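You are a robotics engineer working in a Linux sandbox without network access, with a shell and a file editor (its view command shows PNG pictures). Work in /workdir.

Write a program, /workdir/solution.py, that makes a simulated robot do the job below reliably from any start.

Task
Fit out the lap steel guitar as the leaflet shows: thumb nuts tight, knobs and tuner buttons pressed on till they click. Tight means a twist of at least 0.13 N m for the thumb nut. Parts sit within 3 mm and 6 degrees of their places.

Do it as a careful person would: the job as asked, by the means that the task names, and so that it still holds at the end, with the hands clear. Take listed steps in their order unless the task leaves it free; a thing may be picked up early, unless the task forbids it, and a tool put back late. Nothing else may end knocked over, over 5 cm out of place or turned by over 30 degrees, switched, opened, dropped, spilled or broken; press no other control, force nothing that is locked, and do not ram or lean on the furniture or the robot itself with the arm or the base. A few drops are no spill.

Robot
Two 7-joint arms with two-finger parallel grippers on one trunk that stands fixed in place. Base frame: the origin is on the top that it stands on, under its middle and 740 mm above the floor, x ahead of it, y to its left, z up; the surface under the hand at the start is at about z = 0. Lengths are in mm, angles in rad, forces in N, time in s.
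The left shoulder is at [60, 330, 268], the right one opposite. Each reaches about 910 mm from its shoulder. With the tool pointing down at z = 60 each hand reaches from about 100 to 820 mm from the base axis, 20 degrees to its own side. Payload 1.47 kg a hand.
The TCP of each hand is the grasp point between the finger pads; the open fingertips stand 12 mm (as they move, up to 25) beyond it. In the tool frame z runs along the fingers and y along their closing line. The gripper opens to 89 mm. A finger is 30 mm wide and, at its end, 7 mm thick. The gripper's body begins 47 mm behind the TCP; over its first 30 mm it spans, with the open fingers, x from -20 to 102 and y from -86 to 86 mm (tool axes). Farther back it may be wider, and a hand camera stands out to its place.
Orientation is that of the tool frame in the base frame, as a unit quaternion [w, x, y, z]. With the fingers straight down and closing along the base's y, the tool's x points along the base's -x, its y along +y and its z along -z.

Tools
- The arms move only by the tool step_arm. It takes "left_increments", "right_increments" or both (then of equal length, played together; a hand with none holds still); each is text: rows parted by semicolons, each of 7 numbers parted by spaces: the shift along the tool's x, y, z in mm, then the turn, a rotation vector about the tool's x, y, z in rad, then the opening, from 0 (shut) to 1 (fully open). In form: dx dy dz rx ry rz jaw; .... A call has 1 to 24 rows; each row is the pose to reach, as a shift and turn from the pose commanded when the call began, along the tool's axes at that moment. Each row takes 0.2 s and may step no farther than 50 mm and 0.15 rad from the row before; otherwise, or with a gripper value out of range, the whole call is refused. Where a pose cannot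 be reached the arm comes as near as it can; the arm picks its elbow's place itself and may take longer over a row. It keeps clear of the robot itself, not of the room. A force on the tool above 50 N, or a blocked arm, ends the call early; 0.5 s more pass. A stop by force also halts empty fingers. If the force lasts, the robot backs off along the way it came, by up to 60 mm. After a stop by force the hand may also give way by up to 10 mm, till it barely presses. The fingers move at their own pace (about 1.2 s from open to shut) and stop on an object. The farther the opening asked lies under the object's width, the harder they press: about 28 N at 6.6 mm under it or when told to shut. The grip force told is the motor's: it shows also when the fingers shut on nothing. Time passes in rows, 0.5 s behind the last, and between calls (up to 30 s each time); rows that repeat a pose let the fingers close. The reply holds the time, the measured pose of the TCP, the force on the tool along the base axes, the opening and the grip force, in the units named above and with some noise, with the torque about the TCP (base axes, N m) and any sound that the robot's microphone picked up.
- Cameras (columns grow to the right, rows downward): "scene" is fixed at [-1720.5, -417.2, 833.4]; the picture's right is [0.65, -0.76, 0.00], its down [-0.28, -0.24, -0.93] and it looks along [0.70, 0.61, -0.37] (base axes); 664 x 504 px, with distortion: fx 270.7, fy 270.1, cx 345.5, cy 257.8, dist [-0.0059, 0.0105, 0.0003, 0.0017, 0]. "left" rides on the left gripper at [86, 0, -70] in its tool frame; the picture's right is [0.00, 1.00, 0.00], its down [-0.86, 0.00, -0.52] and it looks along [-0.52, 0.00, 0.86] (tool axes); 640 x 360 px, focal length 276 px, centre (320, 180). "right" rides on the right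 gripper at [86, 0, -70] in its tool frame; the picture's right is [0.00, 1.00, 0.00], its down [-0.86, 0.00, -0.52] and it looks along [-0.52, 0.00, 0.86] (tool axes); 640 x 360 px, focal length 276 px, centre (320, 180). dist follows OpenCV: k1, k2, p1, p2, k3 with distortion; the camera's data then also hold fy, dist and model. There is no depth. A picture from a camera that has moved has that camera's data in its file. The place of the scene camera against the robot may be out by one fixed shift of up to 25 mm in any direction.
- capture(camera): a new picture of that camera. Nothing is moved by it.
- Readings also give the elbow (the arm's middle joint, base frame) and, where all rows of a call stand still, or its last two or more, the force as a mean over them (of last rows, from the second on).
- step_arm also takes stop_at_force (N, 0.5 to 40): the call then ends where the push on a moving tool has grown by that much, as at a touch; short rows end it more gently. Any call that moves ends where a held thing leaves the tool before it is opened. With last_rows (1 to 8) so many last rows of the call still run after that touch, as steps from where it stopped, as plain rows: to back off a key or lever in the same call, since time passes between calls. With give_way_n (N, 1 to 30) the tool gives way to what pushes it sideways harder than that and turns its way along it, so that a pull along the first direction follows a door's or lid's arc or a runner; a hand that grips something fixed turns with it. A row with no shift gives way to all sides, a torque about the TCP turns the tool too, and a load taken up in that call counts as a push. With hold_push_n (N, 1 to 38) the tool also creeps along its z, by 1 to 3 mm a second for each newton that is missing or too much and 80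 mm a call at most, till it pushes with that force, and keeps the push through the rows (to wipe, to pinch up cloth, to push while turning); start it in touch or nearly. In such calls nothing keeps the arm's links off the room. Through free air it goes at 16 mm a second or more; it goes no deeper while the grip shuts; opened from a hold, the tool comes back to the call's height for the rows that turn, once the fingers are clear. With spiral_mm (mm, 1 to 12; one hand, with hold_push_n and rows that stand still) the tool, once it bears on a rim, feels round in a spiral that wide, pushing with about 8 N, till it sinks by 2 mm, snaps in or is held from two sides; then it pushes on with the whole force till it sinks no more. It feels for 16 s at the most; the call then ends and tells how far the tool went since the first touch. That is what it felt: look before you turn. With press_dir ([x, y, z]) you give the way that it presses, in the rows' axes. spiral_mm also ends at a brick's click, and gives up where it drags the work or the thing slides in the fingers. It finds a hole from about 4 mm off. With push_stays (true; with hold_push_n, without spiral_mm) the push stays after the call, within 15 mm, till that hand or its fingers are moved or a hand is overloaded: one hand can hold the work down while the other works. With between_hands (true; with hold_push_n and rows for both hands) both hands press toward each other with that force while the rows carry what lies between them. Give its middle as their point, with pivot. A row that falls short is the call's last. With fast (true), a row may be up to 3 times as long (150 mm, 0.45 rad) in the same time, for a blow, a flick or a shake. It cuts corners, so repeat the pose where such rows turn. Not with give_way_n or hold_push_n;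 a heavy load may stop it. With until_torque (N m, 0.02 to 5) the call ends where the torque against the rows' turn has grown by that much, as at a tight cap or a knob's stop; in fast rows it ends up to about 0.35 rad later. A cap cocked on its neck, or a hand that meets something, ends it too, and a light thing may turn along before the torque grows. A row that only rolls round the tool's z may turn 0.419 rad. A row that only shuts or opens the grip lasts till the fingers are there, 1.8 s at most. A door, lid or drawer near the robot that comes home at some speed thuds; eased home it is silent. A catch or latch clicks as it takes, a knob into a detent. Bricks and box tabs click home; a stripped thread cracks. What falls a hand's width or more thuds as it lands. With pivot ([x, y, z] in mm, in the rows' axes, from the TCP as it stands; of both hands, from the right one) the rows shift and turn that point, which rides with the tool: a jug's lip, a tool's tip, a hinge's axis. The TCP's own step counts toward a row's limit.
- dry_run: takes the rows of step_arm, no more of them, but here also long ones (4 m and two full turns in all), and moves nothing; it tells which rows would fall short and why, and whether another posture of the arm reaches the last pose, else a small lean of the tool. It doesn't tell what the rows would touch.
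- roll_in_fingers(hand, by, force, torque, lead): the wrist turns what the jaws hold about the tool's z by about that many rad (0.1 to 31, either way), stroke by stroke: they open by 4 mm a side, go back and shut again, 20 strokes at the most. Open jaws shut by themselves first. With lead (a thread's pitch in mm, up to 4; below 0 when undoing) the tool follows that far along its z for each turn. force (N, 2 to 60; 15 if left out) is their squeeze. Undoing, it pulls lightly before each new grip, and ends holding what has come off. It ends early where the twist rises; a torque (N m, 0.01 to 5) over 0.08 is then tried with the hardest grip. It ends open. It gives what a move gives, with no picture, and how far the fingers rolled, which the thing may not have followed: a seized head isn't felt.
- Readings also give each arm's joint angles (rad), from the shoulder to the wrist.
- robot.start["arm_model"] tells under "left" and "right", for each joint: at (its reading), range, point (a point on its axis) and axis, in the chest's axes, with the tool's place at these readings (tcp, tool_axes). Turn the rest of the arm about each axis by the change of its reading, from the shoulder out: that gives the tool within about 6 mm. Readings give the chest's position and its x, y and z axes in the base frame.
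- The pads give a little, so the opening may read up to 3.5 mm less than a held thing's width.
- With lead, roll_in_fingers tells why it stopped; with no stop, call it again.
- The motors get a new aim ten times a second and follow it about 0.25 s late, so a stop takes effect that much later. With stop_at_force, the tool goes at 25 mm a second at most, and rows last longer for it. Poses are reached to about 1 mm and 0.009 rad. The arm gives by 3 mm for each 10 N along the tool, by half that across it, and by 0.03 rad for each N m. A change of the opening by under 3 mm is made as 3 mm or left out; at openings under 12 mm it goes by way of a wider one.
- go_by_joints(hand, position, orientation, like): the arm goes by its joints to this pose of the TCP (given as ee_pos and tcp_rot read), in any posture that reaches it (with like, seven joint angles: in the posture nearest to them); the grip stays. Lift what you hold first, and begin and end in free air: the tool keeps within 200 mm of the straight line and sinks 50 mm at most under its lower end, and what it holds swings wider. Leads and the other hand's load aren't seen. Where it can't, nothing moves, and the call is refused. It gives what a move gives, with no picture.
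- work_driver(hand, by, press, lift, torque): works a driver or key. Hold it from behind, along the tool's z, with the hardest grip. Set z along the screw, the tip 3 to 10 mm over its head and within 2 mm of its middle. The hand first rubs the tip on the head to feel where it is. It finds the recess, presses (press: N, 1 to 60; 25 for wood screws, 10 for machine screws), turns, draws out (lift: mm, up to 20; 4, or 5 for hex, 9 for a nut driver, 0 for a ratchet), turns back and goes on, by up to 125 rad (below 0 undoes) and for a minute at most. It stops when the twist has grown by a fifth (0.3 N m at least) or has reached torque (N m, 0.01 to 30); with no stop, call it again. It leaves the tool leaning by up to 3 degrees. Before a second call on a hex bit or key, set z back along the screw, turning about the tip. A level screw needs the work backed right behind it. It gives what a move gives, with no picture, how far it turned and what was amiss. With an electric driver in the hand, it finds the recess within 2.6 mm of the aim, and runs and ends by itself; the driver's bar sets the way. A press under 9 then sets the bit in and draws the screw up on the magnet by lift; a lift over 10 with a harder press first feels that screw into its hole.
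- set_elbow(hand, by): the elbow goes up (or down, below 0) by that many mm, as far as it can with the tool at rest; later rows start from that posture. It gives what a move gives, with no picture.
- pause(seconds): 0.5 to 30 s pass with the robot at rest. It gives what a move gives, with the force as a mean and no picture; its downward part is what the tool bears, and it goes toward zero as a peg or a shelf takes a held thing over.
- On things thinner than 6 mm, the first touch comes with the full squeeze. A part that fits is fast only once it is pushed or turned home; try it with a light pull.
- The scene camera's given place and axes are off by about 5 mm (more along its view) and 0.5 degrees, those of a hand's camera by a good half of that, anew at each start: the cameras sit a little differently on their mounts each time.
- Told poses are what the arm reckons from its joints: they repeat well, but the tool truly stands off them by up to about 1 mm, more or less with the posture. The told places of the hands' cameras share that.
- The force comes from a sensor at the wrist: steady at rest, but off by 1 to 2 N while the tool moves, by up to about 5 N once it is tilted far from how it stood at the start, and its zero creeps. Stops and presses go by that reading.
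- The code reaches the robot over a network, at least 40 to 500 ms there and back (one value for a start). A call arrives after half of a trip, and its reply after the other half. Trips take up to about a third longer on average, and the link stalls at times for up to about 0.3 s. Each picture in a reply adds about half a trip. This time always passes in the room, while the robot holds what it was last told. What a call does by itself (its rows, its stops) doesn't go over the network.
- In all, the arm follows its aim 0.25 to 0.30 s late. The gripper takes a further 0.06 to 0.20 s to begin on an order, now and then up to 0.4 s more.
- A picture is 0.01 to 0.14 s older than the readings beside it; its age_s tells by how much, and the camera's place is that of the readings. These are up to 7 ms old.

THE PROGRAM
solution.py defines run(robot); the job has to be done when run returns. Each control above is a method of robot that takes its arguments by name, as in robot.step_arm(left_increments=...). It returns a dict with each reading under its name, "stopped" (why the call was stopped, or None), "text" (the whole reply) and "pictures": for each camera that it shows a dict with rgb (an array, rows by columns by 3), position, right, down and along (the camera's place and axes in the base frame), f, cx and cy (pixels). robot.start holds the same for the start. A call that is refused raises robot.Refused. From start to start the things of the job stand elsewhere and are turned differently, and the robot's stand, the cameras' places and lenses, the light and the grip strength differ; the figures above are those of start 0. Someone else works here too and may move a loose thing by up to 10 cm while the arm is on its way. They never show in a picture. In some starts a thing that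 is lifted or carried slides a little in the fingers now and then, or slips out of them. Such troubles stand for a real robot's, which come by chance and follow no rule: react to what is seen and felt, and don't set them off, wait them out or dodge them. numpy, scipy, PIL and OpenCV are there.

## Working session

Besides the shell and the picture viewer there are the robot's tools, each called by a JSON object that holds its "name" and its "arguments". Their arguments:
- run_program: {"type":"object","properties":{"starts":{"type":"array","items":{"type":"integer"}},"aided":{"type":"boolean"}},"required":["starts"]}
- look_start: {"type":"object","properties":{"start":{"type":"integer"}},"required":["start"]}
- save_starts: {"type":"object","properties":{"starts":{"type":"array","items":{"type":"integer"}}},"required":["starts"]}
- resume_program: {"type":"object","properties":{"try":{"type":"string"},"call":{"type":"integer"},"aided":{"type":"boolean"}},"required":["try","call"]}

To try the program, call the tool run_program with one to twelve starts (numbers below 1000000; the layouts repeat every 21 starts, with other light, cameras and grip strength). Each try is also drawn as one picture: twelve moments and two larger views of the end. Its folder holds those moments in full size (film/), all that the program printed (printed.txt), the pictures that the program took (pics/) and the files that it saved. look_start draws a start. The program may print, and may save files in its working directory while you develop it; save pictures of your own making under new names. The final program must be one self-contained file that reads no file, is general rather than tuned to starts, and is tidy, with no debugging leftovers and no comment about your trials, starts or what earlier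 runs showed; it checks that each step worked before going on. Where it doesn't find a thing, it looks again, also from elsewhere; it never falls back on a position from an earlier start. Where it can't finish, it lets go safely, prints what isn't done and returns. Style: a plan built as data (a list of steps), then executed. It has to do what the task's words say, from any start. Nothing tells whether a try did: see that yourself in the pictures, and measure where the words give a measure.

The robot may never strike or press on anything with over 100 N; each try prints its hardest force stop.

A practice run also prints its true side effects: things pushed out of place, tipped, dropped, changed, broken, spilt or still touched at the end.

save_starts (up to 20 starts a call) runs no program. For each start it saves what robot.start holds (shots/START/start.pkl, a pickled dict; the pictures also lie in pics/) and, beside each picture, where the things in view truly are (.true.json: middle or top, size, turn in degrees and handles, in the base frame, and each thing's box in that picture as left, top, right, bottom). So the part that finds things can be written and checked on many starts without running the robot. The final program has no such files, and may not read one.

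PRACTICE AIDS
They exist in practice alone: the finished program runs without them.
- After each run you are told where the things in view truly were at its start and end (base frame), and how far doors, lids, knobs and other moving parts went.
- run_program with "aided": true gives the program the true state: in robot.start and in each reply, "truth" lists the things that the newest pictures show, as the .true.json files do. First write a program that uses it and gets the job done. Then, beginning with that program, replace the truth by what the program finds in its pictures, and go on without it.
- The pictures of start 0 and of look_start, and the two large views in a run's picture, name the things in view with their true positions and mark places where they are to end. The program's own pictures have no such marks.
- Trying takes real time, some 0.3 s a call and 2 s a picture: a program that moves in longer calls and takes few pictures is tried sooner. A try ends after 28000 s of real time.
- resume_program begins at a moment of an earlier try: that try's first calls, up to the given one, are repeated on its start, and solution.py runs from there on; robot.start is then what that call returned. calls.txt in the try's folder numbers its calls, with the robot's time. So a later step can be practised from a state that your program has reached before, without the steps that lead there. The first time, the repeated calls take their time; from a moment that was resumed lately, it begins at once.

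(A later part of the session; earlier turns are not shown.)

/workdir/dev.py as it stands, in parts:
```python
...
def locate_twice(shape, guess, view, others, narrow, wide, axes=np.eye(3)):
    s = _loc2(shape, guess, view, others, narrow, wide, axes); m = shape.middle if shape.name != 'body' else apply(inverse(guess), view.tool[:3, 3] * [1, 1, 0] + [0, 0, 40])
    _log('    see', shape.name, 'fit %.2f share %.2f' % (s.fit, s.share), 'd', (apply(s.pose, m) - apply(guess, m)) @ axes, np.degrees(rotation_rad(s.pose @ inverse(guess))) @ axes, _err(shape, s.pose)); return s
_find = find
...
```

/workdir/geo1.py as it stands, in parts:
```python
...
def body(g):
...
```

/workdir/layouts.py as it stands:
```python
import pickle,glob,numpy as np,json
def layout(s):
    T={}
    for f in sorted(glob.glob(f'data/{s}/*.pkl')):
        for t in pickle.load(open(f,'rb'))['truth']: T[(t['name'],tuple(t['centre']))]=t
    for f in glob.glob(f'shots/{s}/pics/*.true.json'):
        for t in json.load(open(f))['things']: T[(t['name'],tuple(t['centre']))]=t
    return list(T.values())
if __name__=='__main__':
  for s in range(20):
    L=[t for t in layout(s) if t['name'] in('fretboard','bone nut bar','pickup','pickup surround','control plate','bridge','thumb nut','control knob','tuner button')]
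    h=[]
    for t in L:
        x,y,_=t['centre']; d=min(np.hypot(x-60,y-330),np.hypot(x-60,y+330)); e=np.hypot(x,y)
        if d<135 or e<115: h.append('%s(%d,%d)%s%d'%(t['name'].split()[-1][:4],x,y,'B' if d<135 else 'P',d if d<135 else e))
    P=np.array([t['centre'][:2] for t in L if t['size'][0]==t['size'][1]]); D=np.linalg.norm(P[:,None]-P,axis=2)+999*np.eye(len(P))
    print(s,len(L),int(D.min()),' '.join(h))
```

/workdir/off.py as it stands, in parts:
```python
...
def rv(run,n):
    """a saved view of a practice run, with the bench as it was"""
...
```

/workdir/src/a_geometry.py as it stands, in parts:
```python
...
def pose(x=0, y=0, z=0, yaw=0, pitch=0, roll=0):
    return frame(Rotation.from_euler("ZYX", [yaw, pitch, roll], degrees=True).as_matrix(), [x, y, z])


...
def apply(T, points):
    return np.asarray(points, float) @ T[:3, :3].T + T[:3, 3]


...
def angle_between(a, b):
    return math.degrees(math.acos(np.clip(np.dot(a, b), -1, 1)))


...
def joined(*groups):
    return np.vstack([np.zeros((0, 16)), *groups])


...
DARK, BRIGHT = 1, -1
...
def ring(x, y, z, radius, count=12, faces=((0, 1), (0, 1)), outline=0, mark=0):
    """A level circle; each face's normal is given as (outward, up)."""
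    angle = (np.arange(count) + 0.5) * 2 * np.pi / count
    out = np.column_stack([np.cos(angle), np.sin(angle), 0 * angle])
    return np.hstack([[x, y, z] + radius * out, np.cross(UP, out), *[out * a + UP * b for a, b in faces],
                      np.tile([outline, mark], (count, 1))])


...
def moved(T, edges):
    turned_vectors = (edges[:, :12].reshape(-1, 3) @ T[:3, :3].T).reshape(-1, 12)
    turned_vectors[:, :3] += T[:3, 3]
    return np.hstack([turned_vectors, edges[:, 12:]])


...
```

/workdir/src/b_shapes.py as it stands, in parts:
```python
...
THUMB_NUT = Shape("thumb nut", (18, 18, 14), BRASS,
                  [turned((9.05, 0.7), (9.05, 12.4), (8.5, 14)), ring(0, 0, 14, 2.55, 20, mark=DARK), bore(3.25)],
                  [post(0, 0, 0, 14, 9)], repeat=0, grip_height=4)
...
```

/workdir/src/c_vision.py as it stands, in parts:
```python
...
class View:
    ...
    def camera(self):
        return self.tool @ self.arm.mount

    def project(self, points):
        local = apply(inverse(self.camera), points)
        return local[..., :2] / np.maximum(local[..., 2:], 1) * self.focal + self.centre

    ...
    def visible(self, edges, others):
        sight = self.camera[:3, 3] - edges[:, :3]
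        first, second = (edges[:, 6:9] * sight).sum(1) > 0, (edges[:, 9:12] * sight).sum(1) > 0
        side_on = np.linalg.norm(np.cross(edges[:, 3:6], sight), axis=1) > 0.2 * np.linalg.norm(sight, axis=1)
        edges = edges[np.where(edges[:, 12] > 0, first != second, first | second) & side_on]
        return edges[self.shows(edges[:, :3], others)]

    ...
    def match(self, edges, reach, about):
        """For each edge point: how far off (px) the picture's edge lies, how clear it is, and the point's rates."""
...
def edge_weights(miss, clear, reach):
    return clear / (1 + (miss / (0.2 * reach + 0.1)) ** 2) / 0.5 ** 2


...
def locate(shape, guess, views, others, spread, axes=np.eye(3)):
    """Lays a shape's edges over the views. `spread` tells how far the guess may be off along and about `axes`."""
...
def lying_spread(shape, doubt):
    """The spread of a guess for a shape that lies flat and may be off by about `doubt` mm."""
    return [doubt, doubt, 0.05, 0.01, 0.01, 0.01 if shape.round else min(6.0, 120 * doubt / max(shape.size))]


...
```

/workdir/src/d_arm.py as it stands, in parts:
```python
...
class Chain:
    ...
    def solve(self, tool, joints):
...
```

```bash
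cd /workdir && cat src/d_arm.py; cat src/e_planner.py; ls runs
```

```text
# -------------------------------------------------------------------------------------------------------- arms

STIFFNESS = 2.3  # N for each mm that the tool is commanded into a surface below it
CLEAR_HEIGHT = 76.0  # what travels, fingers or part, stays this high: above all that stands on the body


class Trouble(Exception):
    """Something went wrong in a way that a fresh look and another try may mend."""


class Refusal(Trouble):
    """The robot would not make a move."""


class Chain:
    """The joints of one arm, as the robot describes them at the start."""

    def __init__(self, start, side):
        model = start["arm_model"][side]
        chest = frame(np.array(start["chest axes"]).T, start["chest position"])
        self.sign = 1 if side == "right" else -1
        self.zero, (self.low, self.high) = np.array(model["at"]), np.array(model["range"]).T
        self.points, self.axes = apply(chest, model["point"]), np.array(model["axis"]) @ chest[:3, :3].T
        self.tool = chest @ frame(Rotation.from_matrix(np.array(model["tool_axes"]).T).as_matrix(), model["tcp"])
        self.shoulder = self.points[0]

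    def forward(self, joints):
        """The tool's pose, and for each joint a point on its axis and the axis."""
        T, points, axes = np.eye(4), [], []
        turns = Rotation.from_rotvec(self.axes * (joints - self.zero)[:, None]).as_matrix()
        for point, axis, turn in zip(self.points, self.axes, turns):
            points.append(T[:3, :3] @ point + T[:3, 3])
            axes.append(T[:3, :3] @ axis)
            T = T @ frame(turn, point - turn @ point)
        return T @ self.tool, np.array(points), np.array(axes)

    def posture(self, tool):
        """Elbow-up joint angles (rad) for a tool pose, with the elbow swung aside only if need be; or None."""
        wrist = apply(tool, [0, 0, -247]) - self.shoulder
        if not 160 < np.linalg.norm(wrist) < 700:
            return None
        bearing = self.sign * math.atan2(wrist[1], wrist[0])
        roll = bearing - self.sign * math.radians(yaw_of(tool))
        for swing in (0, 0.3, -0.3, 0.7, -0.7, 1.1, -1.1):
            joints = self.solve(tool, np.array([bearing - 0.8 * swing, -0.2, swing, 2.2, 0, 1.1, roll]))
            if joints is None or joints[3] > self.high[3] + 0.12:
                break
            if self.allows(joints):
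                return joints
        return None

    def allows(self, joints):
        return (joints > self.low + 0.08).all() and (joints < self.high - 0.03).all()

    def sweep(self, a, b):
        """The tool's poses on the way from one posture to another."""
        return [self.forward(joints)[0] for joints in np.linspace(a, b, 3 + int(np.abs(b - a).max() / 0.07))]

    def legs(self, a, b):
        """Postures up to b, close enough to each other for the tool to keep near the straight line."""
        path = np.array([T[:3, 3] for T in self.sweep(a, b)])
        bow = np.linalg.norm(path - np.linspace(path[0], path[-1], len(path)), axis=1).max()
        if bow < 150 and path[:, 2].min() > min(path[0, 2], path[-1, 2]) - 30:
            return [b]
        return self.legs(a, (a + b) / 2) + self.legs((a + b) / 2, b)

    def solve(self, tool, joints):
        for _ in range(20):
            T, points, axes = self.forward(joints)
            error = np.r_[(tool[:3, 3] - T[:3, 3]) / 300, rotation_rad(tool @ inverse(T))]
            if np.abs(error).max() < 1e-3:
                joints[6] = (joints[6] + np.pi) % (2 * np.pi) - np.pi
                return joints
            rates = np.vstack([np.cross(axes, T[:3, 3] - points).T / 300, axes.T]) * [1, 1, 0, 1, 1, 1, 1]
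            step = rates.T @ np.linalg.solve(rates @ rates.T + 1e-3 * np.eye(6), error)
            joints = joints + step * min(1, 0.5 / np.abs(step).max())
        return None


class Arm:
    """One arm with its hand and camera. Moves are given in the base frame, and start from the measured pose."""

    def __init__(self, robot, side):
        self.robot, self.side, self.chain = robot, side, Chain(robot.start, side)
        self.outward = -self.chain.sign
        self.mount, self.table_colour = CAMERA, None
        self.camera_bias, self.bias_samples = np.zeros(3), []
        self.load, self.parked, self.clicked = None, False, False
        self.read(robot.start)
        self.jaw = self.opening

    def read(self, reply):
        w, x, y, z = reply[f"{self.side}_tcp_rot"]
        self.pose = frame(Rotation.from_quat([x, y, z, w]).as_matrix(), reply[f"{self.side}_ee_pos"])
        self.joints = np.array(reply[f"{self.side}_joint angles"], float)
        self.opening = float(reply[f"{self.side}_opening"])
        self.force = np.array(reply[f"{self.side}_wrist_force"], float)
        self.time = reply["time"]

    def call(self, control, **arguments):
        try:
            reply = getattr(self.robot, control)(**arguments)
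        except self.robot.Refused as refusal:
            raise Refusal(f"{control} was refused: {refusal}") from None
        if reply.get(f"{self.side}_ee_pos") is not None:
            self.read(reply)
        sounds = " ".join(row for row in reply["text"].splitlines() if row.startswith("heard"))
        self.clicked = self.clicked or "snap" in sounds or "click" in sounds
        if self.load and ("left the tool" in reply["text"] or self.opening < self.load.width - 4.5):
            grip, self.load = self.load, None
            grip.part.pose, grip.part.lost = self.pose @ inverse(grip.hold), True
            raise Trouble("the part slipped out of the fingers")
        return reply

    def rows(self, poses):
        steps = [inverse(self.pose) @ T for T in poses]
        text = ";".join(" ".join(f"{v:.4f}" for v in (*T[:3, 3], *rotation_rad(T), self.jaw / FULL_OPENING))
                        for T in steps)
        return {f"{self.side}_increments": text}

    def follow(self, poses, **options):
        """Runs through the poses. Tells whether it got to the end without a stop."""
        reply = self.call("step_arm", **self.rows(poses[:24]), **options)
        if "out of reach" in reply["text"] and max(offset(self.pose, poses[:24][-1])) > 2.5:
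            raise Trouble("a pose was out of reach")
        return not reply["stopped"] and (len(poses) <= 24 or self.follow(poses[24:], **options))

    def move(self, goal, step=30.0, **options):
        return self.follow(straight(self.pose, goal, step), **options)

    def shift(self, by, step=30.0, **options):
        return self.move(shifted(self.pose, by), step, **options)

    def rise(self, way, height=CLEAR_HEIGHT):
        """Backs away along the given direction till the fingers and their load are at the height."""
        lowest = apply(self.pose, self.outline())[:, 2].min()
        if lowest < height - 2 and not self.shift(way * (height - lowest) / way[2], 20):
            raise Trouble("the hand was stopped on its way up")

    def outline(self):
        """Points on the fingers and on their load, in the tool frame."""
        load = [apply(inverse(self.load.hold), self.load.part.shape.skin[::5])] if self.load else []
        return np.vstack([finger_skin(round(self.opening))[::3], *load])

    def mirrored(self, x, y, z, heading, lean):
        """This hand's counterpart to a pose of the left hand."""
        return tool_pose(x, self.outward * y, z, self.outward * heading, lean)

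    def reaches(self, goal):
        return "every row" in self.call("dry_run", **self.rows(straight(self.pose, goal, 12.0)[-24:]))["text"]

    def set_jaw(self, opening):
        opening = min(opening, FULL_OPENING)
        if abs(opening - self.jaw) > 1:
            self.jaw = opening
            self.follow([self.pose])

    def go(self, goal, joints):
        """Goes to a posture by the joints or, where the robot will not do that, along the same way in rows."""
        x, y, z, w = Rotation.from_matrix(goal[:3, :3]).as_quat().tolist()
        try:
            arrived = not self.call("go_by_joints", hand=self.side, position=goal[:3, 3].tolist(),
                                    orientation=[w, x, y, z], like=joints.tolist())["stopped"]
        except Refusal:
            stops = [self.pose, *self.chain.sweep(self.joints, joints)[1:-1], goal]
            arrived = self.follow([T for a, b in zip(stops, stops[1:]) for T in straight(a, b, 45.0)])
        if not arrived:
            raise Trouble("a move was stopped")

    def look(self):
        view = View(self, self.call("capture", camera=self.side)["pictures"][self.side])
        self.bias_samples.append(view.told[:3, 3] - self.pose[:3, 3])
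        self.camera_bias = np.median(self.bias_samples[:7], 0)
        self.pose = view.tool
        return view


def straight(start, goal, step):
    """Poses on the straight way from start to goal, at most `step` mm and 0.14 rad apart."""
    change = np.r_[goal[:3, 3] - start[:3, 3], rotation_rad(goal @ inverse(start))]
    count = max(1, math.ceil(np.linalg.norm(change[:3]) / step), math.ceil(np.linalg.norm(change[3:]) / 0.14))
    return [nudged(start, change * (i + 1) / count, start[:3, 3]) for i in range(count)]


# ---------------------------------------------------------------------------------------------------- planning

NO_WAY = math.inf
RELAY_COST = 40  # of each time that a fallen part has to be set down and taken anew
LEAST_ROOM = 1.2
OFF_MIDDLE = 45  # a part that is held farther from its middle swings in the fingers
DEAD_END = 1000  # the cost of a spot from which a part cannot be brought any nearer to its seat
LEANS = (-55, 36)  # any farther, and the palm or the camera meets the table


@dataclass(eq=False)
class Part:
    shape: Shape
    pose: np.ndarray
    lost: bool = False  # if so, the pose is where it was last
    inspected: bool = False  # whether it was seen from close by, and from several sides

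    @property
    def solids(self):
        return placed(self.pose, self.shape.solids)

    @property
    def upright(self):
        return tilt_of(self.pose) < 0.8


@dataclass(eq=False)
class Grip:
    arm: Arm
    part: Part
    hold: np.ndarray  # the tool's pose in the part's frame
    width: float
    slant: float  # how far from straight up the hand backs away; a leaning hand has to come in from its side
    cost: float
    relays: int = 0  # how often the part must be set down and taken anew before it can go to its seat
    leaves: np.ndarray = None  # for a fallen part, its pose over a spot of the table when this grip lets it go
    opening: float = 0.0
    room: float = LEAST_ROOM  # what the hand has to leave between itself and other things

    def __post_init__(self):
        self.origin = self.part.pose

    @property
    def tool(self):
        return self.part.pose @ self.hold

    @property
    def way(self):
        return pose(yaw=yaw_of(self.tool), pitch=self.slant)[:3, 2]

    @property
    def start(self):
        """The pose from which the hand sets in."""
        lowest = apply(self.tool, finger_skin(round(self.opening)))[:, 2].min()
        return shifted(self.tool, self.way * max(CLEAR_HEIGHT - lowest, 30) / self.way[2])

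    def lowest(self, T):
        """The height of the lowest point of part and fingers, with the part at T."""
        return min(apply(T, self.part.shape.skin)[:, 2].min(),
                   apply(T @ self.hold, finger_skin(round(self.width)))[:, 2].min() - 0.7)

    def above(self, T):
        """The tool's pose that keeps the held part clear above the pose T."""
        return shifted(T, UP * max(CLEAR_HEIGHT - self.lowest(T), 15)) @ self.hold


def alike(shape, T):
    """All the poses in which the shape is the same as at T."""
    return [T @ pose(yaw=yaw) for yaw in range(0, 360, shape.repeat or 15)]


def upright_grips(arm, part):
    shape = part.shape
    length, width, height = shape.size
    if shape.round:
        sides = [(turn, width, 0, 0) for turn in range(0, 360, 15)]
        sides += [(turn, width, along, 2 * along) for turn in range(0, 360, 30) for along in (4, 8)]
    else:
        sides = [(turn, width, share * length, abs(share) * length / 5)
                 for turn in (0, 180) for share in (0, 0.1, -0.1, 0.2, -0.2, 0.3, -0.3)
                 if abs(share) * length < OFF_MIDDLE]
        sides += [(turn, length, 0, 4) for turn in (90, 270) if length < FULL_OPENING - 4]
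    for turn, span, along, cost in sides:
        for lean in (0, 15, 25, 35) if shape.round else (0, 10, -10, 20, -20, 30):
            corner = FINGER_HALF_WIDTH * math.sin(math.radians(abs(lean)))
            if shape.round:
                rise = along * math.tan(math.radians(lean))
                free_height = max(shape.grip_height, corner + 1 + rise)  # how much of its side the pads leave bare
                if free_height > 0.7 * height:
                    continue
                tips = pose(yaw=turn) @ pose(along, 0, free_height - rise)
            else:
                tips = pose(along, 0, shape.grip_height + corner, turn) @ pose(x=-6 * np.sign(lean))
            hold = tips @ tool_pose(0, 0, 0, 0, lean) @ pose(z=-fingertip(span))
            yield Grip(arm, part, hold, span, 1.4 * lean, cost + abs(lean) * (0.1 if shape.round else 0.2 + 2 / height),
                       relays=int(shape.round and lean + along > 0))


def fallen_grips(arm, part):
    """Grips on a part that lies tilted, on its side or upside down.

    A hand that takes it leaning one way, and sets it down leaning the other, turns it by up to a quarter.
    """
    shape = part.shape
    first = yaw_of(part.pose, 2 if shape.round else 0)
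    for heading in first + np.arange(0, 360, 30 if shape.round and abs(part.pose[2, 2]) > 0.9 else 90):
        T = inverse(pose(*apply(part.pose, shape.middle)[:2], 0, heading)) @ part.pose
        points = apply(T, shape.skin)
        length, width, _ = np.ptp(points, axis=0)
        pitch = math.degrees(math.atan2(T[0, 2], T[2, 2]))
        for lean in (0, 25, -25, 35, -52) if width < FULL_OPENING - 4 else ():
            wanted = -pitch if abs(pitch) < 100 else -90 * np.sign(lean) * (length < 45)
            turn = np.clip(lean + wanted, *LEANS) - lean
            turn = turn if abs(T[1, 2]) < 0.7 and abs(turn - wanted) < 10 else 0
            low_corner = min(length / 2 - 3, 22 - length / 2) if abs(turn) > 60 else 5
            aside = min(length / 4, OFF_MIDDLE) if length > 45 else 8 * (turn == 0)
            for along, depth in product({0, aside, -aside}, (0, 0.35)):
                section = points[np.abs(points[:, 0] - along) < 16]
                (_, left, bottom), (_, right, top) = section.min(0), section.max(0)
                tips = tool_pose(along + np.sign(lean) * low_corner, (left + right) / 2,
                                 max(bottom, 0) + max(1, depth * (top - bottom)), 0, lean)
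                hold = inverse(T) @ tips @ pose(-np.sign(lean) * FINGER_HALF_WIDTH, 0, -fingertip(right - left))
                leaves = pose(pitch=turn) @ T
                relays = 1 + round(tilt_of(leaves) / 90)
                cost = abs(lean) / 10 + 12 * abs(along) / length + 8 * depth + tilt_of(leaves) / 15
                slant = 0 if abs(turn) > 20 else 1.4 * np.clip(lean, -25, 25)
                grip = Grip(arm, part, hold, right - left, slant, cost + RELAY_COST * relays, relays)
                grip.leaves = shifted(leaves, -np.r_[apply(leaves, shape.middle)[:2], grip.lowest(leaves)])
                yield grip


def possible_grips(arms, part):
    return [grip for arm in arms for grip in (upright_grips if part.upright else fallen_grips)(arm, part)]


def posture_cost(arm, tool):
    joints = arm.chain.posture(tool)
    if joints is None:
        return NO_WAY
    points = arm.chain.forward(joints)[1]
    forearm = np.linspace(points[3], points[5], 8)
    if clearance(ROBOT[np.abs(ROBOT[:, 10] - points[0, 1]) > 100], forearm[2:], 60) < 55:
        return NO_WAY
    hand = apply(tool, [[0, 0, 0], [0, 0, -170], [0, 0, -260]])
    from_other_arm = (np.linalg.norm(hand[:, :2] - points[0, :2] * [1, -1], axis=1) - [150, 193, 193]).min()
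    if from_other_arm < 0:
        return NO_WAY
    reach = np.linalg.norm(points[5] - points[0])
    return (6 * abs(joints[2]) + 0.5 * abs(joints[6]) + 4 * max(0, abs(joints[6]) - 2.5) + max(0, reach - 450) / 40
            + max(0, 40 - from_other_arm) / 5)


def room_cost(tool, start, opening, obstacles, least=LEAST_ROOM):
    """How tight it gets for the hand on the straight way from `start` to `tool`. The robot keeps wide of itself."""
    fingers, palm = apply(tool, finger_skin(round(opening))), apply(tool, PALM_SKIN)
    beside = obstacles[tops(obstacles) > fingers[:, 2].min() - 0.3]
    room, from_robot = 8.0, 30.0
    for back in np.outer((0, 0.1, 0.25, 0.5, 1), start[:3, 3] - tool[:3, 3]):
        from_robot = min(from_robot, clearance(ROBOT, fingers + back), clearance(ROBOT, palm + back, 45) - 15)
        room = min(room, from_robot + 10, clearance(beside, fingers + back, 8),
                   clearance(joined(obstacles, TABLE), palm + back, 13) - 5)
        if room < least:
            return NO_WAY
    return 0.15 * (8 - room) ** 2 + 0.1 * (30 - from_robot) ** 2


def pick_cost(grip, obstacles):
    """The cost of taking the part with this grip. Sets the grip's opening to the best one."""
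    grip.opening = min(grip.width + 16, FULL_OPENING)
    cost = posture_cost(grip.arm, grip.tool)
    if cost == NO_WAY:
        return cost
    start = grip.start
    cost += 0.5 * posture_cost(grip.arm, start)
    cost += 5 * hidden(obstacles, top_layer(grip.part.shape, grip.part.pose), (start @ CAMERA)[:3, 3]).mean()
    options = [(room_cost(grip.tool, start, opening, obstacles, grip.room) + extra, opening)
               for opening, extra in ((grip.opening, 0), (min(grip.width + 9, FULL_OPENING), 2))]
    extra, grip.opening = min(options)
    return cost + extra


def placing(grip, poses, obstacles):
    """The cost of the best of the poses for the part to be set down in, and that pose."""
    options = sorted((posture_cost(grip.arm, T @ grip.hold), i) for i, T in enumerate(poses))
    best = NO_WAY, None
    for cost, i in options:
        if cost >= best[0]:
            break
        start = grip.above(poses[i])
        cost += room_cost(poses[i] @ grip.hold, start, min(grip.width + 8, FULL_OPENING), obstacles)
        if cost < best[0] and grip.arm.chain.posture(start) is not None:
            best = cost, poses[i]
    return best


def best_grip(grips, seat, obstacles, detour):
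    """The cost of the cheapest grip on a part, that grip, and the pose in which it takes the part to its seat.

    The pose is None if the part has to be set down and taken anew first, which costs `detour` more.
    """
    best, seatings = (NO_WAY, None, None), {}
    for grip in sorted(grips, key=lambda g: g.cost):
        if grip.cost >= best[0]:
            break
        shape, onward, goal = grip.part.shape, NO_WAY, None
        if not grip.relays:
            kind = grip.arm if shape.round else grip
            if kind not in seatings:
                seatings[kind] = (*placing(grip, alike(shape, seat), obstacles), grip.hold)
            onward, goal, hold = seatings[kind]
            goal = goal if goal is None else goal @ hold @ inverse(grip.hold)
        if onward > detour:
            onward, goal = detour, None
        if grip.cost + onward < best[0]:
            cost = grip.cost + onward + pick_cost(grip, obstacles)
            best = (cost, grip, goal) if cost < best[0] else best
    return best


def onward_cost(grip, T, arms, seat, obstacles):
    """The cost of going on toward the seat after this grip has let the part go at T."""
    shape = grip.part.shape
    if tilt_of(T) < 45:
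        grips = possible_grips(arms, Part(shape, pose(*T[:3, 3] * [1, 1, grip.leaves is None], yaw_of(T))))
        return best_grip([g for g in grips if not g.slant and not g.relays], seat, obstacles, NO_WAY)[0]
    part = Part(shape, shifted(T, -apply(T, shape.skin)[:, 2].min() * UP))
    grips = [g for g in possible_grips(arms, part) if g.relays < grip.relays]
    return best_grip(grips, seat, obstacles, 0)[0] - RELAY_COST * (grip.relays - 1) - 5


def free_spot(grip, arms, seat, obstacles, area, rests):
    """The cost of the best pose, on the table or on a rest, for this grip to leave the part in, and that pose."""
    shape, plain = grip.part.shape, grip.leaves is None
    leaves = pose() if plain else grip.leaves
    spots = [pose(x, y, 0, yaw) for x in np.arange(area[0], area[2], 25) for y in np.arange(area[1], area[3], 25)
             for yaw in ([0] if shape.round and plain else range(0, 360, 45))]
    spine = apply(leaves, np.linspace(-0.5, 0.5, 5)[:, None] * [shape.size[0] - shape.size[1], 0, 0] + shape.middle)

    def dislike(spot):
        room = distances(obstacles, apply(spot, spine * [1, 1, 0] + [0, 0, 5])).min() - shape.size[1] / 2
        cramped = sum(max(240 - math.dist(spot[:2, 3], arm.chain.shoulder[:2]), 0) for arm in arms)
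        way = math.dist(spot[:2, 3], grip.part.pose[:2, 3]) + math.dist(spot[:2, 3], seat[:2, 3])
        return NO_WAY if room < 10 else way + 40 * max(40 - room, 0) + 10 * cramped

    ranked = sorted(((dislike(spot), spot) for spot in spots), key=lambda option: option[0])[:400]
    on_rests = [rest @ pose(yaw=yaw - yaw_of(leaves)) for rest in rests for yaw in (0, 180)]
    best, tried = (NO_WAY, None), 0
    for spot in on_rests + [spot for rank, spot in ranked if rank < NO_WAY]:
        if best[0] < 5 + tried / 2 or tried > 80:
            break
        cost, goal = placing(grip, alike(shape, spot) if shape.round and plain else [spot @ leaves], obstacles)
        if cost < best[0]:
            cost += min(onward_cost(grip, goal, arms, seat, obstacles), DEAD_END)
            best, tried = (cost, goal) if cost < best[0] else best, tried + 1
    return best


def way_out(part, arms, seat, obstacles):
    """How to drag a part that no hand can grip into the open: an arm, its pose on top of the part, and the shift."""
    points, middle = apply(part.pose, part.shape.skin), apply(part.pose, part.shape.middle)
    tall = obstacles[tops(obstacles) > middle[2]]

    def dislike(way):
        """A dragged part lags behind the fingers, so half of the way should do to make room for a grip."""
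        there, halfway = points[::3] + 35 * way, Part(part.shape, shifted(part.pose, 18 * way))
        beside = np.minimum(distances(tall, there * [1, 1, 0] + middle[2] * UP).min(0), 30).mean()
        tightest = min(clearance(tall, points + far * way) for far in (6, 20, 35))
        grip_cost = best_grip(possible_grips(arms, halfway), seat, obstacles, 0)[0]
        return min(grip_cost, 250) / 10 - beside - tightest - clearance(ROBOT, there, 120) / 4

    for way in sorted((pose(yaw=yaw)[:3, 0] for yaw in range(0, 360, 30)), key=dislike)[:4]:
        best = NO_WAY, None, None
        for ahead, arm, heading, lean in product((0, 6, 12), arms, range(0, 360, 30), (0, 15, 30)):
            x, y, z = points[np.argmin(np.linalg.norm(points - middle - ahead * way - 40 * UP, axis=1))]
            T = tool_pose(x, y, z + 0.26 * lean, heading, lean) @ pose(z=-fingertip(0))
            cost = ahead / 3 + lean / 3 + posture_cost(arm, T)
            if cost < best[0]:
                cost += sum(room_cost(T, shifted(T, by), 0, obstacles) for by in (60 * UP, 35 * way))
                cost += posture_cost(arm, shifted(T, 35 * way))
                best = (cost, arm, T) if cost < best[0] else best
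        if best[0] < NO_WAY:
            return best[1], best[2], 35 * way
    raise Trouble(f"there is no room to get at the {part.shape.name}")


def winding_way(chain, first, last, free):
    """Postures from first to last, found by growing ways out from both at random till two of them can be joined."""
    rng, ways = np.random.default_rng(0), ([[first]], [[last]])
    ends_ahead = [chain.forward(joints)[0][0, 3] for joints in (first, last)]
    for turn in range(900):
        ours, theirs = ways[turn % 2], ways[1 - turn % 2]
        way = ours[rng.integers(len(ours))]
        T = chain.forward(way[-1])[0]
        T = nudged(T, rng.normal([0, 0, 15, 0, 0, 0], [45, 45, 25, 0.12, 0.12, 0.45]), T[:3, 3])
        joints = chain.posture(T) if tilt_of(T) > 120 and T[0, 3] > min(ends_ahead) - 50 else None
        if joints is not None and free(way[-1], joints):
            ours.append([*way, joints])
            other = min(theirs, key=lambda other: np.linalg.norm(other[-1] - joints))
            if free(joints, other[-1]):
                return [*ours[-1], *other[::-1]][::-1 if turn % 2 else 1]
    raise Trouble("there is no clear way for the hand")


def route(arm, goal, obstacles):
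    """Stops, as (pose, joint angles), that bring the hand and its load to the goal without touching anything."""
    chain, last = arm.chain, arm.chain.posture(goal)
    if last is None:
        raise Trouble("a pose is out of reach")
    fingers, palm = arm.outline(), PALM_SKIN[::2]
    wanted = [(obstacles, np.vstack([fingers, palm]), 7), (ROBOT, fingers, 27), (ROBOT, palm, 40)]
    limits = [(solids, points, min(margin, *[clearance(solids, apply(T, points), 50) - 2 for T in (arm.pose, goal)]))
              for solids, points, margin in wanted]

    def free(a, b):
        return all(clearance(solids, apply(T, points), least + 1) > least
                   for T in chain.sweep(a, b)[:0:-1] for solids, points, least in limits)

    front = chain.posture(arm.mirrored(320, 220, 220, 0, 0))
    off, onto = (chain.posture(shifted(T, 45 * UP)) for T in (arm.pose, goal))
    for detour in [[], [onto], [off], [off, onto], [off, front, onto]]:
        postures = [arm.joints, *[joints for joints in detour if joints is not None], last]
        if all(map(free, postures, postures[1:])):
            break
    else:
        postures = winding_way(chain, arm.joints, last, free)
        for i in range(len(postures) - 2, 0, -1):
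            if free(postures[i - 1], postures[i + 1]):
                del postures[i]
    stops = [joints for a, b in zip(postures, postures[1:]) for joints in chain.legs(a, b)]
    return [(chain.forward(joints)[0], joints) for joints in stops[:-1]] + [(goal, last)]


def viewpoints(arm, point, distance, obstacles):
    """Up to three poses of the hand, at a distance from a point, in which its camera sees that from different sides."""
    options = []
    for heading, lean in product(range(0, 360, 30), (15, 0, -15)):
        T = tool_pose(*point, heading, lean) @ pose(x=-15, z=-distance)
        cost = (15 - lean) / 10 + 20 * hidden(obstacles, np.array([point]), (T @ CAMERA)[:3, 3])[0]
        options.append((cost + posture_cost(arm, T) + room_cost(T, T, 0, obstacles), T))
    chosen = []
    for cost, T in sorted(options, key=lambda option: option[0]):
        if cost < NO_WAY and all(offset(T @ CAMERA, other @ CAMERA)[0] > 0.45 * (distance + 70) for other in chosen):
            chosen.append(T)
    return chosen[:3]
002_start1
003_start0
004_start0
005_start10
005_start17
005_start19
005_start3
005_start7
006_start3
007_start3
008_start0
008_start1
008_start2
008_start3
008_start4
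008_start5
009_start10
009_start11
009_start4
009_start5
009_start6
009_start7
009_start8
009_start9
010_start12
010_start13
010_start14
010_start15
010_start16
010_start17
010_start18
010_start19
011_start0
012_start0
013_start0
014_start0
015_start0
016_start0
017_start0
018_start0
019_start0
020_start0
021_start0
022_start1
022_start2
023_start10
023_start3
023_start4
023_start5
023_start6
023_start7
023_start8
023_start9
024_start10
024_start3
025_start10
026_start18
026_start19
027_start0
027_start3
028_start12
028_start2
029_start18
029_start7
030_start14
030_start2
031_start24
031_start26
031_start28
031_start30
032_start32
032_start34
032_start36
032_start45
033_start37
033_start38
033_start55
033_start66
034_start11
034_start16
034_start5
034_start8
035_start11
035_start12
035_start13
035_start16
035_start2
035_start28
035_start3
035_start8
036_start11
037_start105
037_start129
037_start20
037_start211
037_start240
037_start322
037_start345
037_start433
037_start450
037_start544
037_start556
037_start660
038_start556
```

```bash
cd /workdir && grep -l "DROP thumb" runs/*/printed.txt | while read f; do echo == $f; grep -n -A14 "DROP thumb" $f | grep -E "DROP|candidates|add " | cut -c1-230; done
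```

```text
== runs/028_start12/printed.txt
175:[389  692.6] DROP thumb nut share 0.92 (341.1 -381.6 75.8 y14.9 t0.3)
177-[397  702.1]   candidates thumb nut 3 views: (341.0 -381.8 57.3 y5.1 t2.9) ev0.63(f0.61 s2.94 c0.63) err[-0.7 -0.   0.3] tilt 0 (cpu 2.5)
178-[397  702.1]   add thumb nut (341.5 -382.1 57.3 y5.1 t0.0) FITTED 
183-[408  723.4] DROP tuner button share 0.42 (301.5 179.4 82.3 y26.8 t0.2)
185-[416  732.6]   candidates tuner button 3 views: (342.0 231.3 41.8 y175.4 t84.4) ev0.24(f0.68 s0.87 c1.00) err[198.9  -3.3  32.7] tilt 0 ; (346.8 246.7 57.3 y1.4 t92.3) ev-0.04(f0.38 s2.87 c0.59) err[202.9  -6.8  46.9] tilt 0 (
186-[416  732.6]   add tuner button (342.0 231.3 41.8 y175.4 t84.4) loose 
== runs/030_start14/printed.txt
158:[360  617.8] DROP thumb nut share 0.36 (276.1 -421.4 80.3 y9.7 t0.2)
160-[368  626.4]   candidates thumb nut 3 views: (276.1 -420.7 -0.2 y-7.6 t3.4) ev0.78(f0.69 s2.73 c0.86) err[-0.8  0.9 -0.2] tilt 0 (cpu 7.8)
161-[368  626.4]   add thumb nut (276.3 -421.4 -0.0 y-7.6 t0.0) loose 
== runs/030_start2/printed.txt
205:[454  899.0] DROP thumb nut share 0.10 (232.3 -220.0 76.0 y0.1 t0.3)
208-[462  909.7]   candidates thumb nut 3 views: (230.7 -256.1 14.1 y-14.2 t178.8) ev1.09(f0.79 s2.79 c0.79)  (cpu 8.1)
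209-[462  909.7]   add thumb nut (230.7 -256.1 14.1 y-14.2 t178.8) loose 
== runs/034_start16/printed.txt
199:[490  823.8] DROP thumb nut share 0.06 (218.5 -394.3 75.7 y0.0 t0.3)
201-[498  831.9]   candidates thumb nut 3 views: (219.1 -394.4 0.7 y-12.2 t0.7) ev1.16(f0.79 s3.00 c0.87) err[ 0.2 -0.4  0.7] tilt 0 ; (146.7 -381.0 23.7 y-12.3 t175.8) ev-0.05(f0.38 s2.78 c0.70) err[ 8.  -3.4  9.7] tilt 0 (cpu 8.
202-[498  831.9]   add thumb nut (219.1 -394.4 0.0 y-12.2 t0.0) loose 
== runs/034_start5/printed.txt
161:[323  543.8] DROP thumb nut share 0.29 (269.7 -251.9 80.5 y3.3 t0.3)
163-[331  553.1]   candidates thumb nut 3 views: (269.1 -285.2 0.2 y0.3 t5.5) ev0.75(f0.71 s2.38 c0.86) err[-0.9 -0.6  0.1] tilt 180 (cpu 7.4)
164-[331  553.1]   add thumb nut (269.1 -284.1 0.0 y0.3 t0.0) loose 
== runs/034_start8/printed.txt
241:[547 1014.1] DROP thumb nut share 0.67 (311.0 -386.0 77.3 y30.7 t0.4)
244-[555 1023.0]   candidates thumb nut 3 views: (310.7 -384.5 0.3 y-0.4 t3.5) ev1.05(f0.77 s2.86 c0.75) err[0.1 0.2 0.3] tilt 0 (cpu 6.8)
245-[555 1023.0]   add thumb nut (311.3 -385.0 0.0 y-0.4 t0.0) loose 
```

```bash
cd /workdir && cat > t_flip.py <<'EOF'
from off import *
CASES=[('028_start12',397),('030_start14',368),('030_start2',462),('034_start16',498),('034_start5',331),('034_start8',555)]
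POSES=[pose(341.5,-382.1,57.3),pose(276.3,-421.4,0),pose(230.7,-256.1,0),pose(219.1,-394.4,0),pose(269.1,-284.1,0),pose(311.3,-385,0)]
def views(run,n):
    ns=sorted(int(f[-7:-4]) for f in glob.glob(f'runs/{run}/v*.pkl'))
    return [rv(run,k) for k in [k for k in ns if k<=n][-3:]]
if __name__=='__main__':
    rows=[]
    for (run,n),T in zip(CASES,POSES):
        row=[]
        for v in views(run,n):
            u,w=v.project(apply(T,[[0,0,10]]))[0]; r=24
            im=cv2.copyMakeBorder(v.d['pic']['rgb'][:,:,::-1],r,r,r,r,0)[int(w):int(w)+2*r,int(u):int(u)+2*r]
            row.append(cv2.resize(im,None,fx=4,fy=4,interpolation=cv2.INTER_CUBIC))
            print(run,v.d['n'],np.linalg.norm(v.camera[:3,3]-T[:3,3]).round(),[ (t['centre'],t['tilt']) for t in v.d['truth'] if t['name']=='thumb nut'])
        rows.append(np.vstack(row))
    cv2.imwrite('v/m.png',np.hstack(rows))
EOF
python3 t_flip.py
```

```text
028_start12 393 201.0 [([188.0, -362.0, 7.0], 0), ([342.0, -382.0, 64.0], 0)]
028_start12 395 200.0 [([188.0, -362.0, 7.0], 0), ([342.0, -382.0, 64.0], 0)]
028_start12 397 201.0 [([188.0, -362.0, 7.0], 0), ([342.0, -382.0, 64.0], 0)]
030_start14 364 247.0 [([277.0, -422.0, 7.0], 0), ([154.0, -351.0, 7.0], 0)]
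030_start14 366 247.0 [([277.0, -422.0, 7.0], 0), ([154.0, -351.0, 7.0], 0)]
030_start14 368 246.0 [([277.0, -422.0, 7.0], 0), ([154.0, -351.0, 7.0], 0)]
030_start2 458 258.0 []
030_start2 460 265.0 []
030_start2 462 242.0 []
034_start16 494 246.0 [([219.0, -394.0, 7.0], 0), ([139.0, -378.0, 7.0], 0)]
034_start16 496 247.0 [([219.0, -394.0, 7.0], 0), ([139.0, -378.0, 7.0], 0)]
034_start16 498 247.0 [([219.0, -394.0, 7.0], 0), ([139.0, -378.0, 7.0], 0)]
034_start5 327 255.0 [([112.0, -166.0, 7.0], 0), ([270.0, -284.0, 7.0], 180)]
034_start5 329 240.0 [([270.0, -284.0, 7.0], 180)]
034_start5 331 263.0 [([270.0, -284.0, 7.0], 180)]
034_start8 551 256.0 [([183.0, -337.0, 7.0], 0), ([311.0, -385.0, 7.0], 0)]
034_start8 553 257.0 [([183.0, -337.0, 7.0], 0), ([311.0, -385.0, 7.0], 0)]
034_start8 555 255.0 [([183.0, -337.0, 7.0], 0), ([311.0, -385.0, 7.0], 0)]
```

View /workdir/v/m.png

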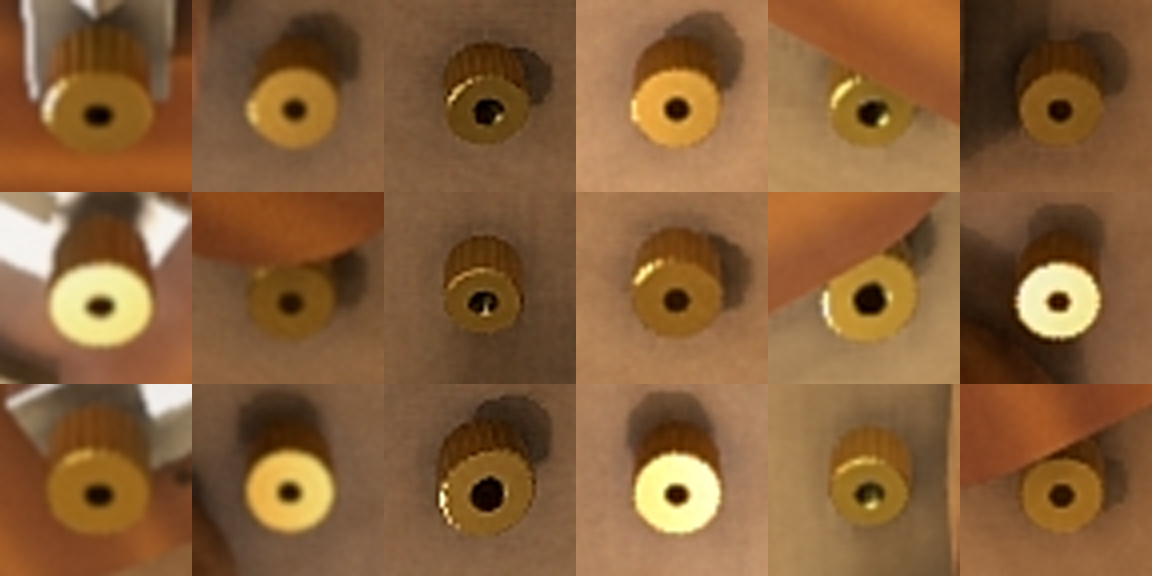

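```bash
cd /workdir && cat > t_flip2.py <<'EOF'
from t_flip import *
def radius(T,v,others,r0=2.9,reach=2):
    centre=apply(T,[0,0,14])
    edges=v.visible(moved(T,ring(0,0,14,r0,24,mark=DARK)),others)
    if len(edges)<18: return None
    miss,clear,rates=v.match(edges,reach,centre)
    out=(edges[:,:3]-centre)/r0
    A=np.column_stack([(rates[:,:3]*out).sum(1),rates[:,:3]@T[:3,:2]])
    x=np.zeros(3)
    for _ in range(4):
        w=edge_weights(miss-A@x,clear,reach+1)
        x=np.linalg.solve(A.T@(w[:,None]*A)+np.eye(3),A.T@(w*miss))
    return r0+x[0],w.mean(),np.linalg.norm(v.camera[:3,3]-centre),angle_between(T[:3,2],(v.camera[:3,3]-centre)/np.linalg.norm(v.camera[:3,3]-centre))
if __name__=='__main__':
    for (run,n),T in zip(CASES,POSES):
        print(run)
        ns=sorted(int(f[-7:-4]) for f in glob.glob(f'runs/{run}/v*.pkl'))
        for k in [k for k in ns if k<=n][-3:]+[k for k in ns if k>n][:3]:
            v=rv(run,k); others=joined(v.b.body.solids) if T[2,3]<1 else joined()
            G=v.held.pose if v.held is not None else T
            if v.held is not None and v.held.shape is not THUMB_NUT: continue
            if G[2,2]<0: G=G@pose(z=14,roll=180)
            s=locate(THUMB_NUT,G,[v],others,lying_spread(THUMB_NUT,1.5))
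            r=radius(s.pose,v,others)
            print('  ',k,'held' if v.held else '    ','fit %.2f'%s.fit,None if r is None else np.array(r))
EOF
python3 t_flip2.py
```

```text
028_start12
   393      fit 0.53 [  2.08   3.65 189.85  39.01]
   395      fit 0.65 [  1.9    3.8  189.55  38.99]
   397      fit 0.63 [  2.08   3.81 189.59  38.9 ]
   401      fit 0.00 None
   405      fit 0.00 None
   412      fit 0.00 None
030_start14
   364      fit 0.65 [  2.11   3.93 234.23  29.24]
   366      fit 0.73 [  2.29   3.82 234.28  29.36]
   368      fit 0.69 [  1.96   3.91 233.9   29.39]
   371      fit 0.77 [  2.41   3.84 176.63  28.49]
   373      fit 0.79 [  2.45   3.82 176.62  28.48]
   377      fit 0.00 None
030_start2
   458      fit 0.74 [  3.04   3.18 246.96  35.  ]
   460      fit 0.75 [  3.12   3.47 253.8   37.29]
   462      fit 0.65 [  3.18   3.83 229.08  27.6 ]
   465      fit 0.78 [  3.11   3.67 200.76  61.43]
   469      fit 0.71 [  3.15   3.65 109.24  78.61]
   472 held fit 0.77 [  2.87   3.84 127.19  80.27]
034_start16
   494      fit 0.76 [  2.33   3.96 234.16  28.87]
   496      fit 0.80 [  2.47   3.93 234.5   28.98]
   498      fit 0.79 [  2.13   3.96 234.41  29.19]
   501      fit 0.76 [  2.36   3.85 189.25  44.43]
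   505      fit 0.80 [  2.47   3.89 120.56  59.47]
   508 held fit 0.85 [  2.51   3.92 120.07  59.73]
034_start5
   327      fit 0.70 [  2.62   3.07 243.88  32.9 ]
   329      fit 0.71 [  2.91   3.83 226.95  26.07]
   331      fit 0.70 [  2.97   3.06 251.2   35.51]
   334      fit 0.68 [  2.89   3.52 175.58  28.18]
   338      fit 0.60 [  3.17   2.44 117.41  44.38]
   342 held fit 0.54 [  3.31   3.83 117.45  44.55]
034_start8
   551      fit 0.72 [  2.45   3.96 244.02  29.76]
   553      fit 0.78 [  2.17   3.96 244.54  30.02]
   555      fit 0.76 [  2.54   3.9  243.06  29.6 ]
   558      fit 0.76 [  2.58   3.92 186.33  28.26]
   562      fit 0.00 None
   566 held fit 0.83 [  2.73   3.88 128.46  43.49]
```

```bash
cd /workdir && sed -n 205,250p runs/030_start2/printed.txt | cut -c1-220; ls runs/030_start2/v4[6-9]* runs/030_start2/v5[0-3]* | tr '\n' ' '
```

```text
[454  899.0] DROP thumb nut share 0.10 (232.3 -220.0 76.0 y0.1 t0.3)
[455  900.7]   ~ step_arm heard: thud
Trouble with the thumb nut at (-30, -337) on the body: the part slipped out of the fingers.
[462  909.7]   candidates thumb nut 3 views: (230.7 -256.1 14.1 y-14.2 t178.8) ev1.09(f0.79 s2.79 c0.79)  (cpu 8.1)
[462  909.7]   add thumb nut (230.7 -256.1 14.1 y-14.2 t178.8) loose 
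[462  909.7]   choose right thumb nut at (160.2 -320.4 0.0 y-0.0 t0.0) tool (174.0 -324.1 30.1 y-15.0 t145.0) lean 35 w 18 open 34 RELAY 1 
[465  921.6]     find thumb nut 1 (160.7 -320.4 0.0 y0.0 t0.0) 0.86(f0.87 s0.94 c0.49) 
[469  928.5]     find thumb nut 1 (160.1 -320.6 0.0 y0.0 t0.0) 0.49(f0.77 s0.89 c0.14) 
[471  932.3]   take True opening 18.0 
[472  932.3]     see thumb nut fit 0.82 share 0.71 d [ 0.21  0.18 -0.47] [ 0.02 -0.36 -0.03] 
[477  942.0]   lower gap 0.39 at (300.0 -375.0 0.0 y0.0 t0.0) off [ 0.45 -0.33] F [ 0.2 -0.7  0. ] 
[479  945.5]   choose right thumb nut at (300.5 -375.3 0.0 y-0.1 t0.0) tool (300.5 -375.3 32.0 y-15.1 t180.0) lean 0 w 18 open 34  
[482  949.0]     find thumb nut 1 (299.9 -375.1 0.0 y-0.1 t0.0) 0.71(f0.71 s1.00 c0.88) 
[486  954.2]     find thumb nut 1 (299.6 -375.0 0.0 y-0.0 t0.0) 0.74(f0.74 s0.96 c0.81) 
[488  957.7]   take True opening 18.0 
[490  959.0]     see thumb nut fit 0.81 share 0.72 d [ 0.02  0.22 -0.02] [-0.01  0.22  0.  ] 
[490  959.0]     see body fit 0.87 share 0.47 d [-0.25 -0.25  0.14] [-0.    0.    0.06] 
[490  959.0]   follow_body (372.3 54.7 0.1 y-0.1 t0.0)  
[494  964.6]   lower gap -1.91 at (341.9 -282.2 52.1 y29.9 t0.0) off [-0.5   0.06] F [-0.6  0.1  0.2] 
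[496  969.9]   start_thread True bottom 56.4 F [-0.5  0.7 -0.2] 
[499  972.2]     see body fit 0.84 share 0.66 d [-0.3   0.55 -0.22] [ 0.01 -0.   -0.1 ] 
[499  972.2]   follow_body (372.6 55.3 -0.1 y-0.2 t0.0)  
[499  972.2]   in_place True fit 0.72 share 0.97 col 0.74 d [-0.92 -0.77 -0.82] 1.2deg  
[499  972.2]   choose right tuner button at (125.8 152.4 -0.0 y0.0 t0.0) tool (130.3 147.8 32.1 y-45.0 t165.0) lean 15 w 16 open 32 RELAY 1 (cpu 1.8)
[502  978.2]     find tuner button 1 (125.6 151.8 0.0 y0.0 t0.0) 0.85(f0.85 s0.94 c0.70) 
[506  983.7]     find tuner button 1 (125.8 151.7 -0.0 y0.0 t0.0) 0.71(f0.74 s0.92 c0.46) 
[508  987.4]   take True opening 16.0 
[509  987.4]     see tuner button fit 0.75 share 0.69 d [-0.43  0.25 -0.02] [ 0.12  0.08 -0.08] 
[510  989.5] DROP tuner button share 0.23 (158.5 117.3 73.2 y23.8 t3.4)
Trouble with the tuner button at (28, 357) on the body: the part slipped out of the fingers.
[518 1000.2]   candidates tuner button 3 views: (216.5 91.1 6.4 y91.5 t81.2) ev0.01(f0.40 s1.98 c0.98)  (cpu 7.4)
[524 1016.6]   candidates tuner button 3 views: (62.3 64.9 7.7 y70.6 t89.6) ev1.15(f0.83 s2.69 c1.00)  ; (224.6 79.2 9.5 y178.9 t100.0) ev0.36(f0.61 s1.70 c1.00)  ; (261.6 102.1 13.5 y4.1 t68.9) ev0.22(f0.63 s0.94 c1.00)
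[532 1034.6]   candidates tuner button 3 views: (62.4 64.4 7.0 y71.1 t86.8) ev1.14(f0.79 s2.89 c0.99)  (cpu 6.9)
[532 1034.6]   add tuner button (62.4 64.4 7.0 y71.1 t86.8) loose 
[532 1034.6]   choose left tuner button at (194.3 435.5 -0.0 y0.0 t0.0) tool (198.8 440.1 32.1 y45.0 t165.0) lean 15 w 16 open 32 RELAY 1 (cpu 2.3)
[537 1051.3]     find tuner button 1 (193.7 436.6 -0.0 y-0.0 t0.0) 0.82(f0.82 s0.94 c0.92) 
[541 1056.8]     find tuner button 1 (193.6 436.8 -0.0 y-0.0 t0.0) 0.74(f0.74 s0.92 c0.90) 
[543 1061.3]   take True opening 15.6 
[544 1061.3]     see tuner button fit 0.81 share 0.67 d [-0.46 -0.23  0.38] [ 0.11  0.37 -0.07] 
[549 1072.5]   lower gap -0.46 at (200.0 150.0 0.0 y-90.0 t0.0) off [0.01 0.33] F [-0.7 -0.7  0.1] 
[551 1075.4]   choose left tuner button at (200.0 150.3 0.0 y-89.9 t0.0) tool (200.0 150.3 33.0 y-44.9 t180.0) lean 0 w 16 open 32  (cpu 2.0)
[554 1080.3]     find tuner button 1 (200.1 149.9 0.0 y-89.9 t0.0) 0.79(f0.79 s1.01 c0.97) 
[558 1085.4]     find tuner button 1 (200.1 149.8 -0.0 y-0.0 t0.0) 0.67(f0.67 s0.94 c0.71) 
[560 1089.1]   take True opening 15.6 
[562 1091.3]     see tuner button fit 0.71 share 0.69 d [ 0.1  -0.13 -0.  ] [ 0.09  0.72 -0.01] 
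[562 1091.3]     see body fit 0.79 share 1.40 d [-1.39  0.18 -0.1 ] [-0.   -0.    0.08] 
runs/030_start2/v460.pkl runs/030_start2/v462.pkl runs/030_start2/v465.pkl runs/030_start2/v469.pkl runs/030_start2/v472.pkl runs/030_start2/v482.pkl runs/030_start2/v486.pkl runs/030_start2/v490.pkl runs/030_start2/v499.pkl runs/030_start2/v502.pkl runs/030_start2/v506.pkl runs/030_start2/v509.pkl runs/030_start2/v514.pkl runs/030_start2/v516.pkl runs/030_start2/v518.pkl runs/030_start2/v520.pkl runs/030_start2/v522.pkl runs/030_start2/v524.pkl runs/030_start2/v526.pkl runs/030_start2/v529.pkl runs/030_start2/v532.pkl runs/030_start2/v537.pkl 
```

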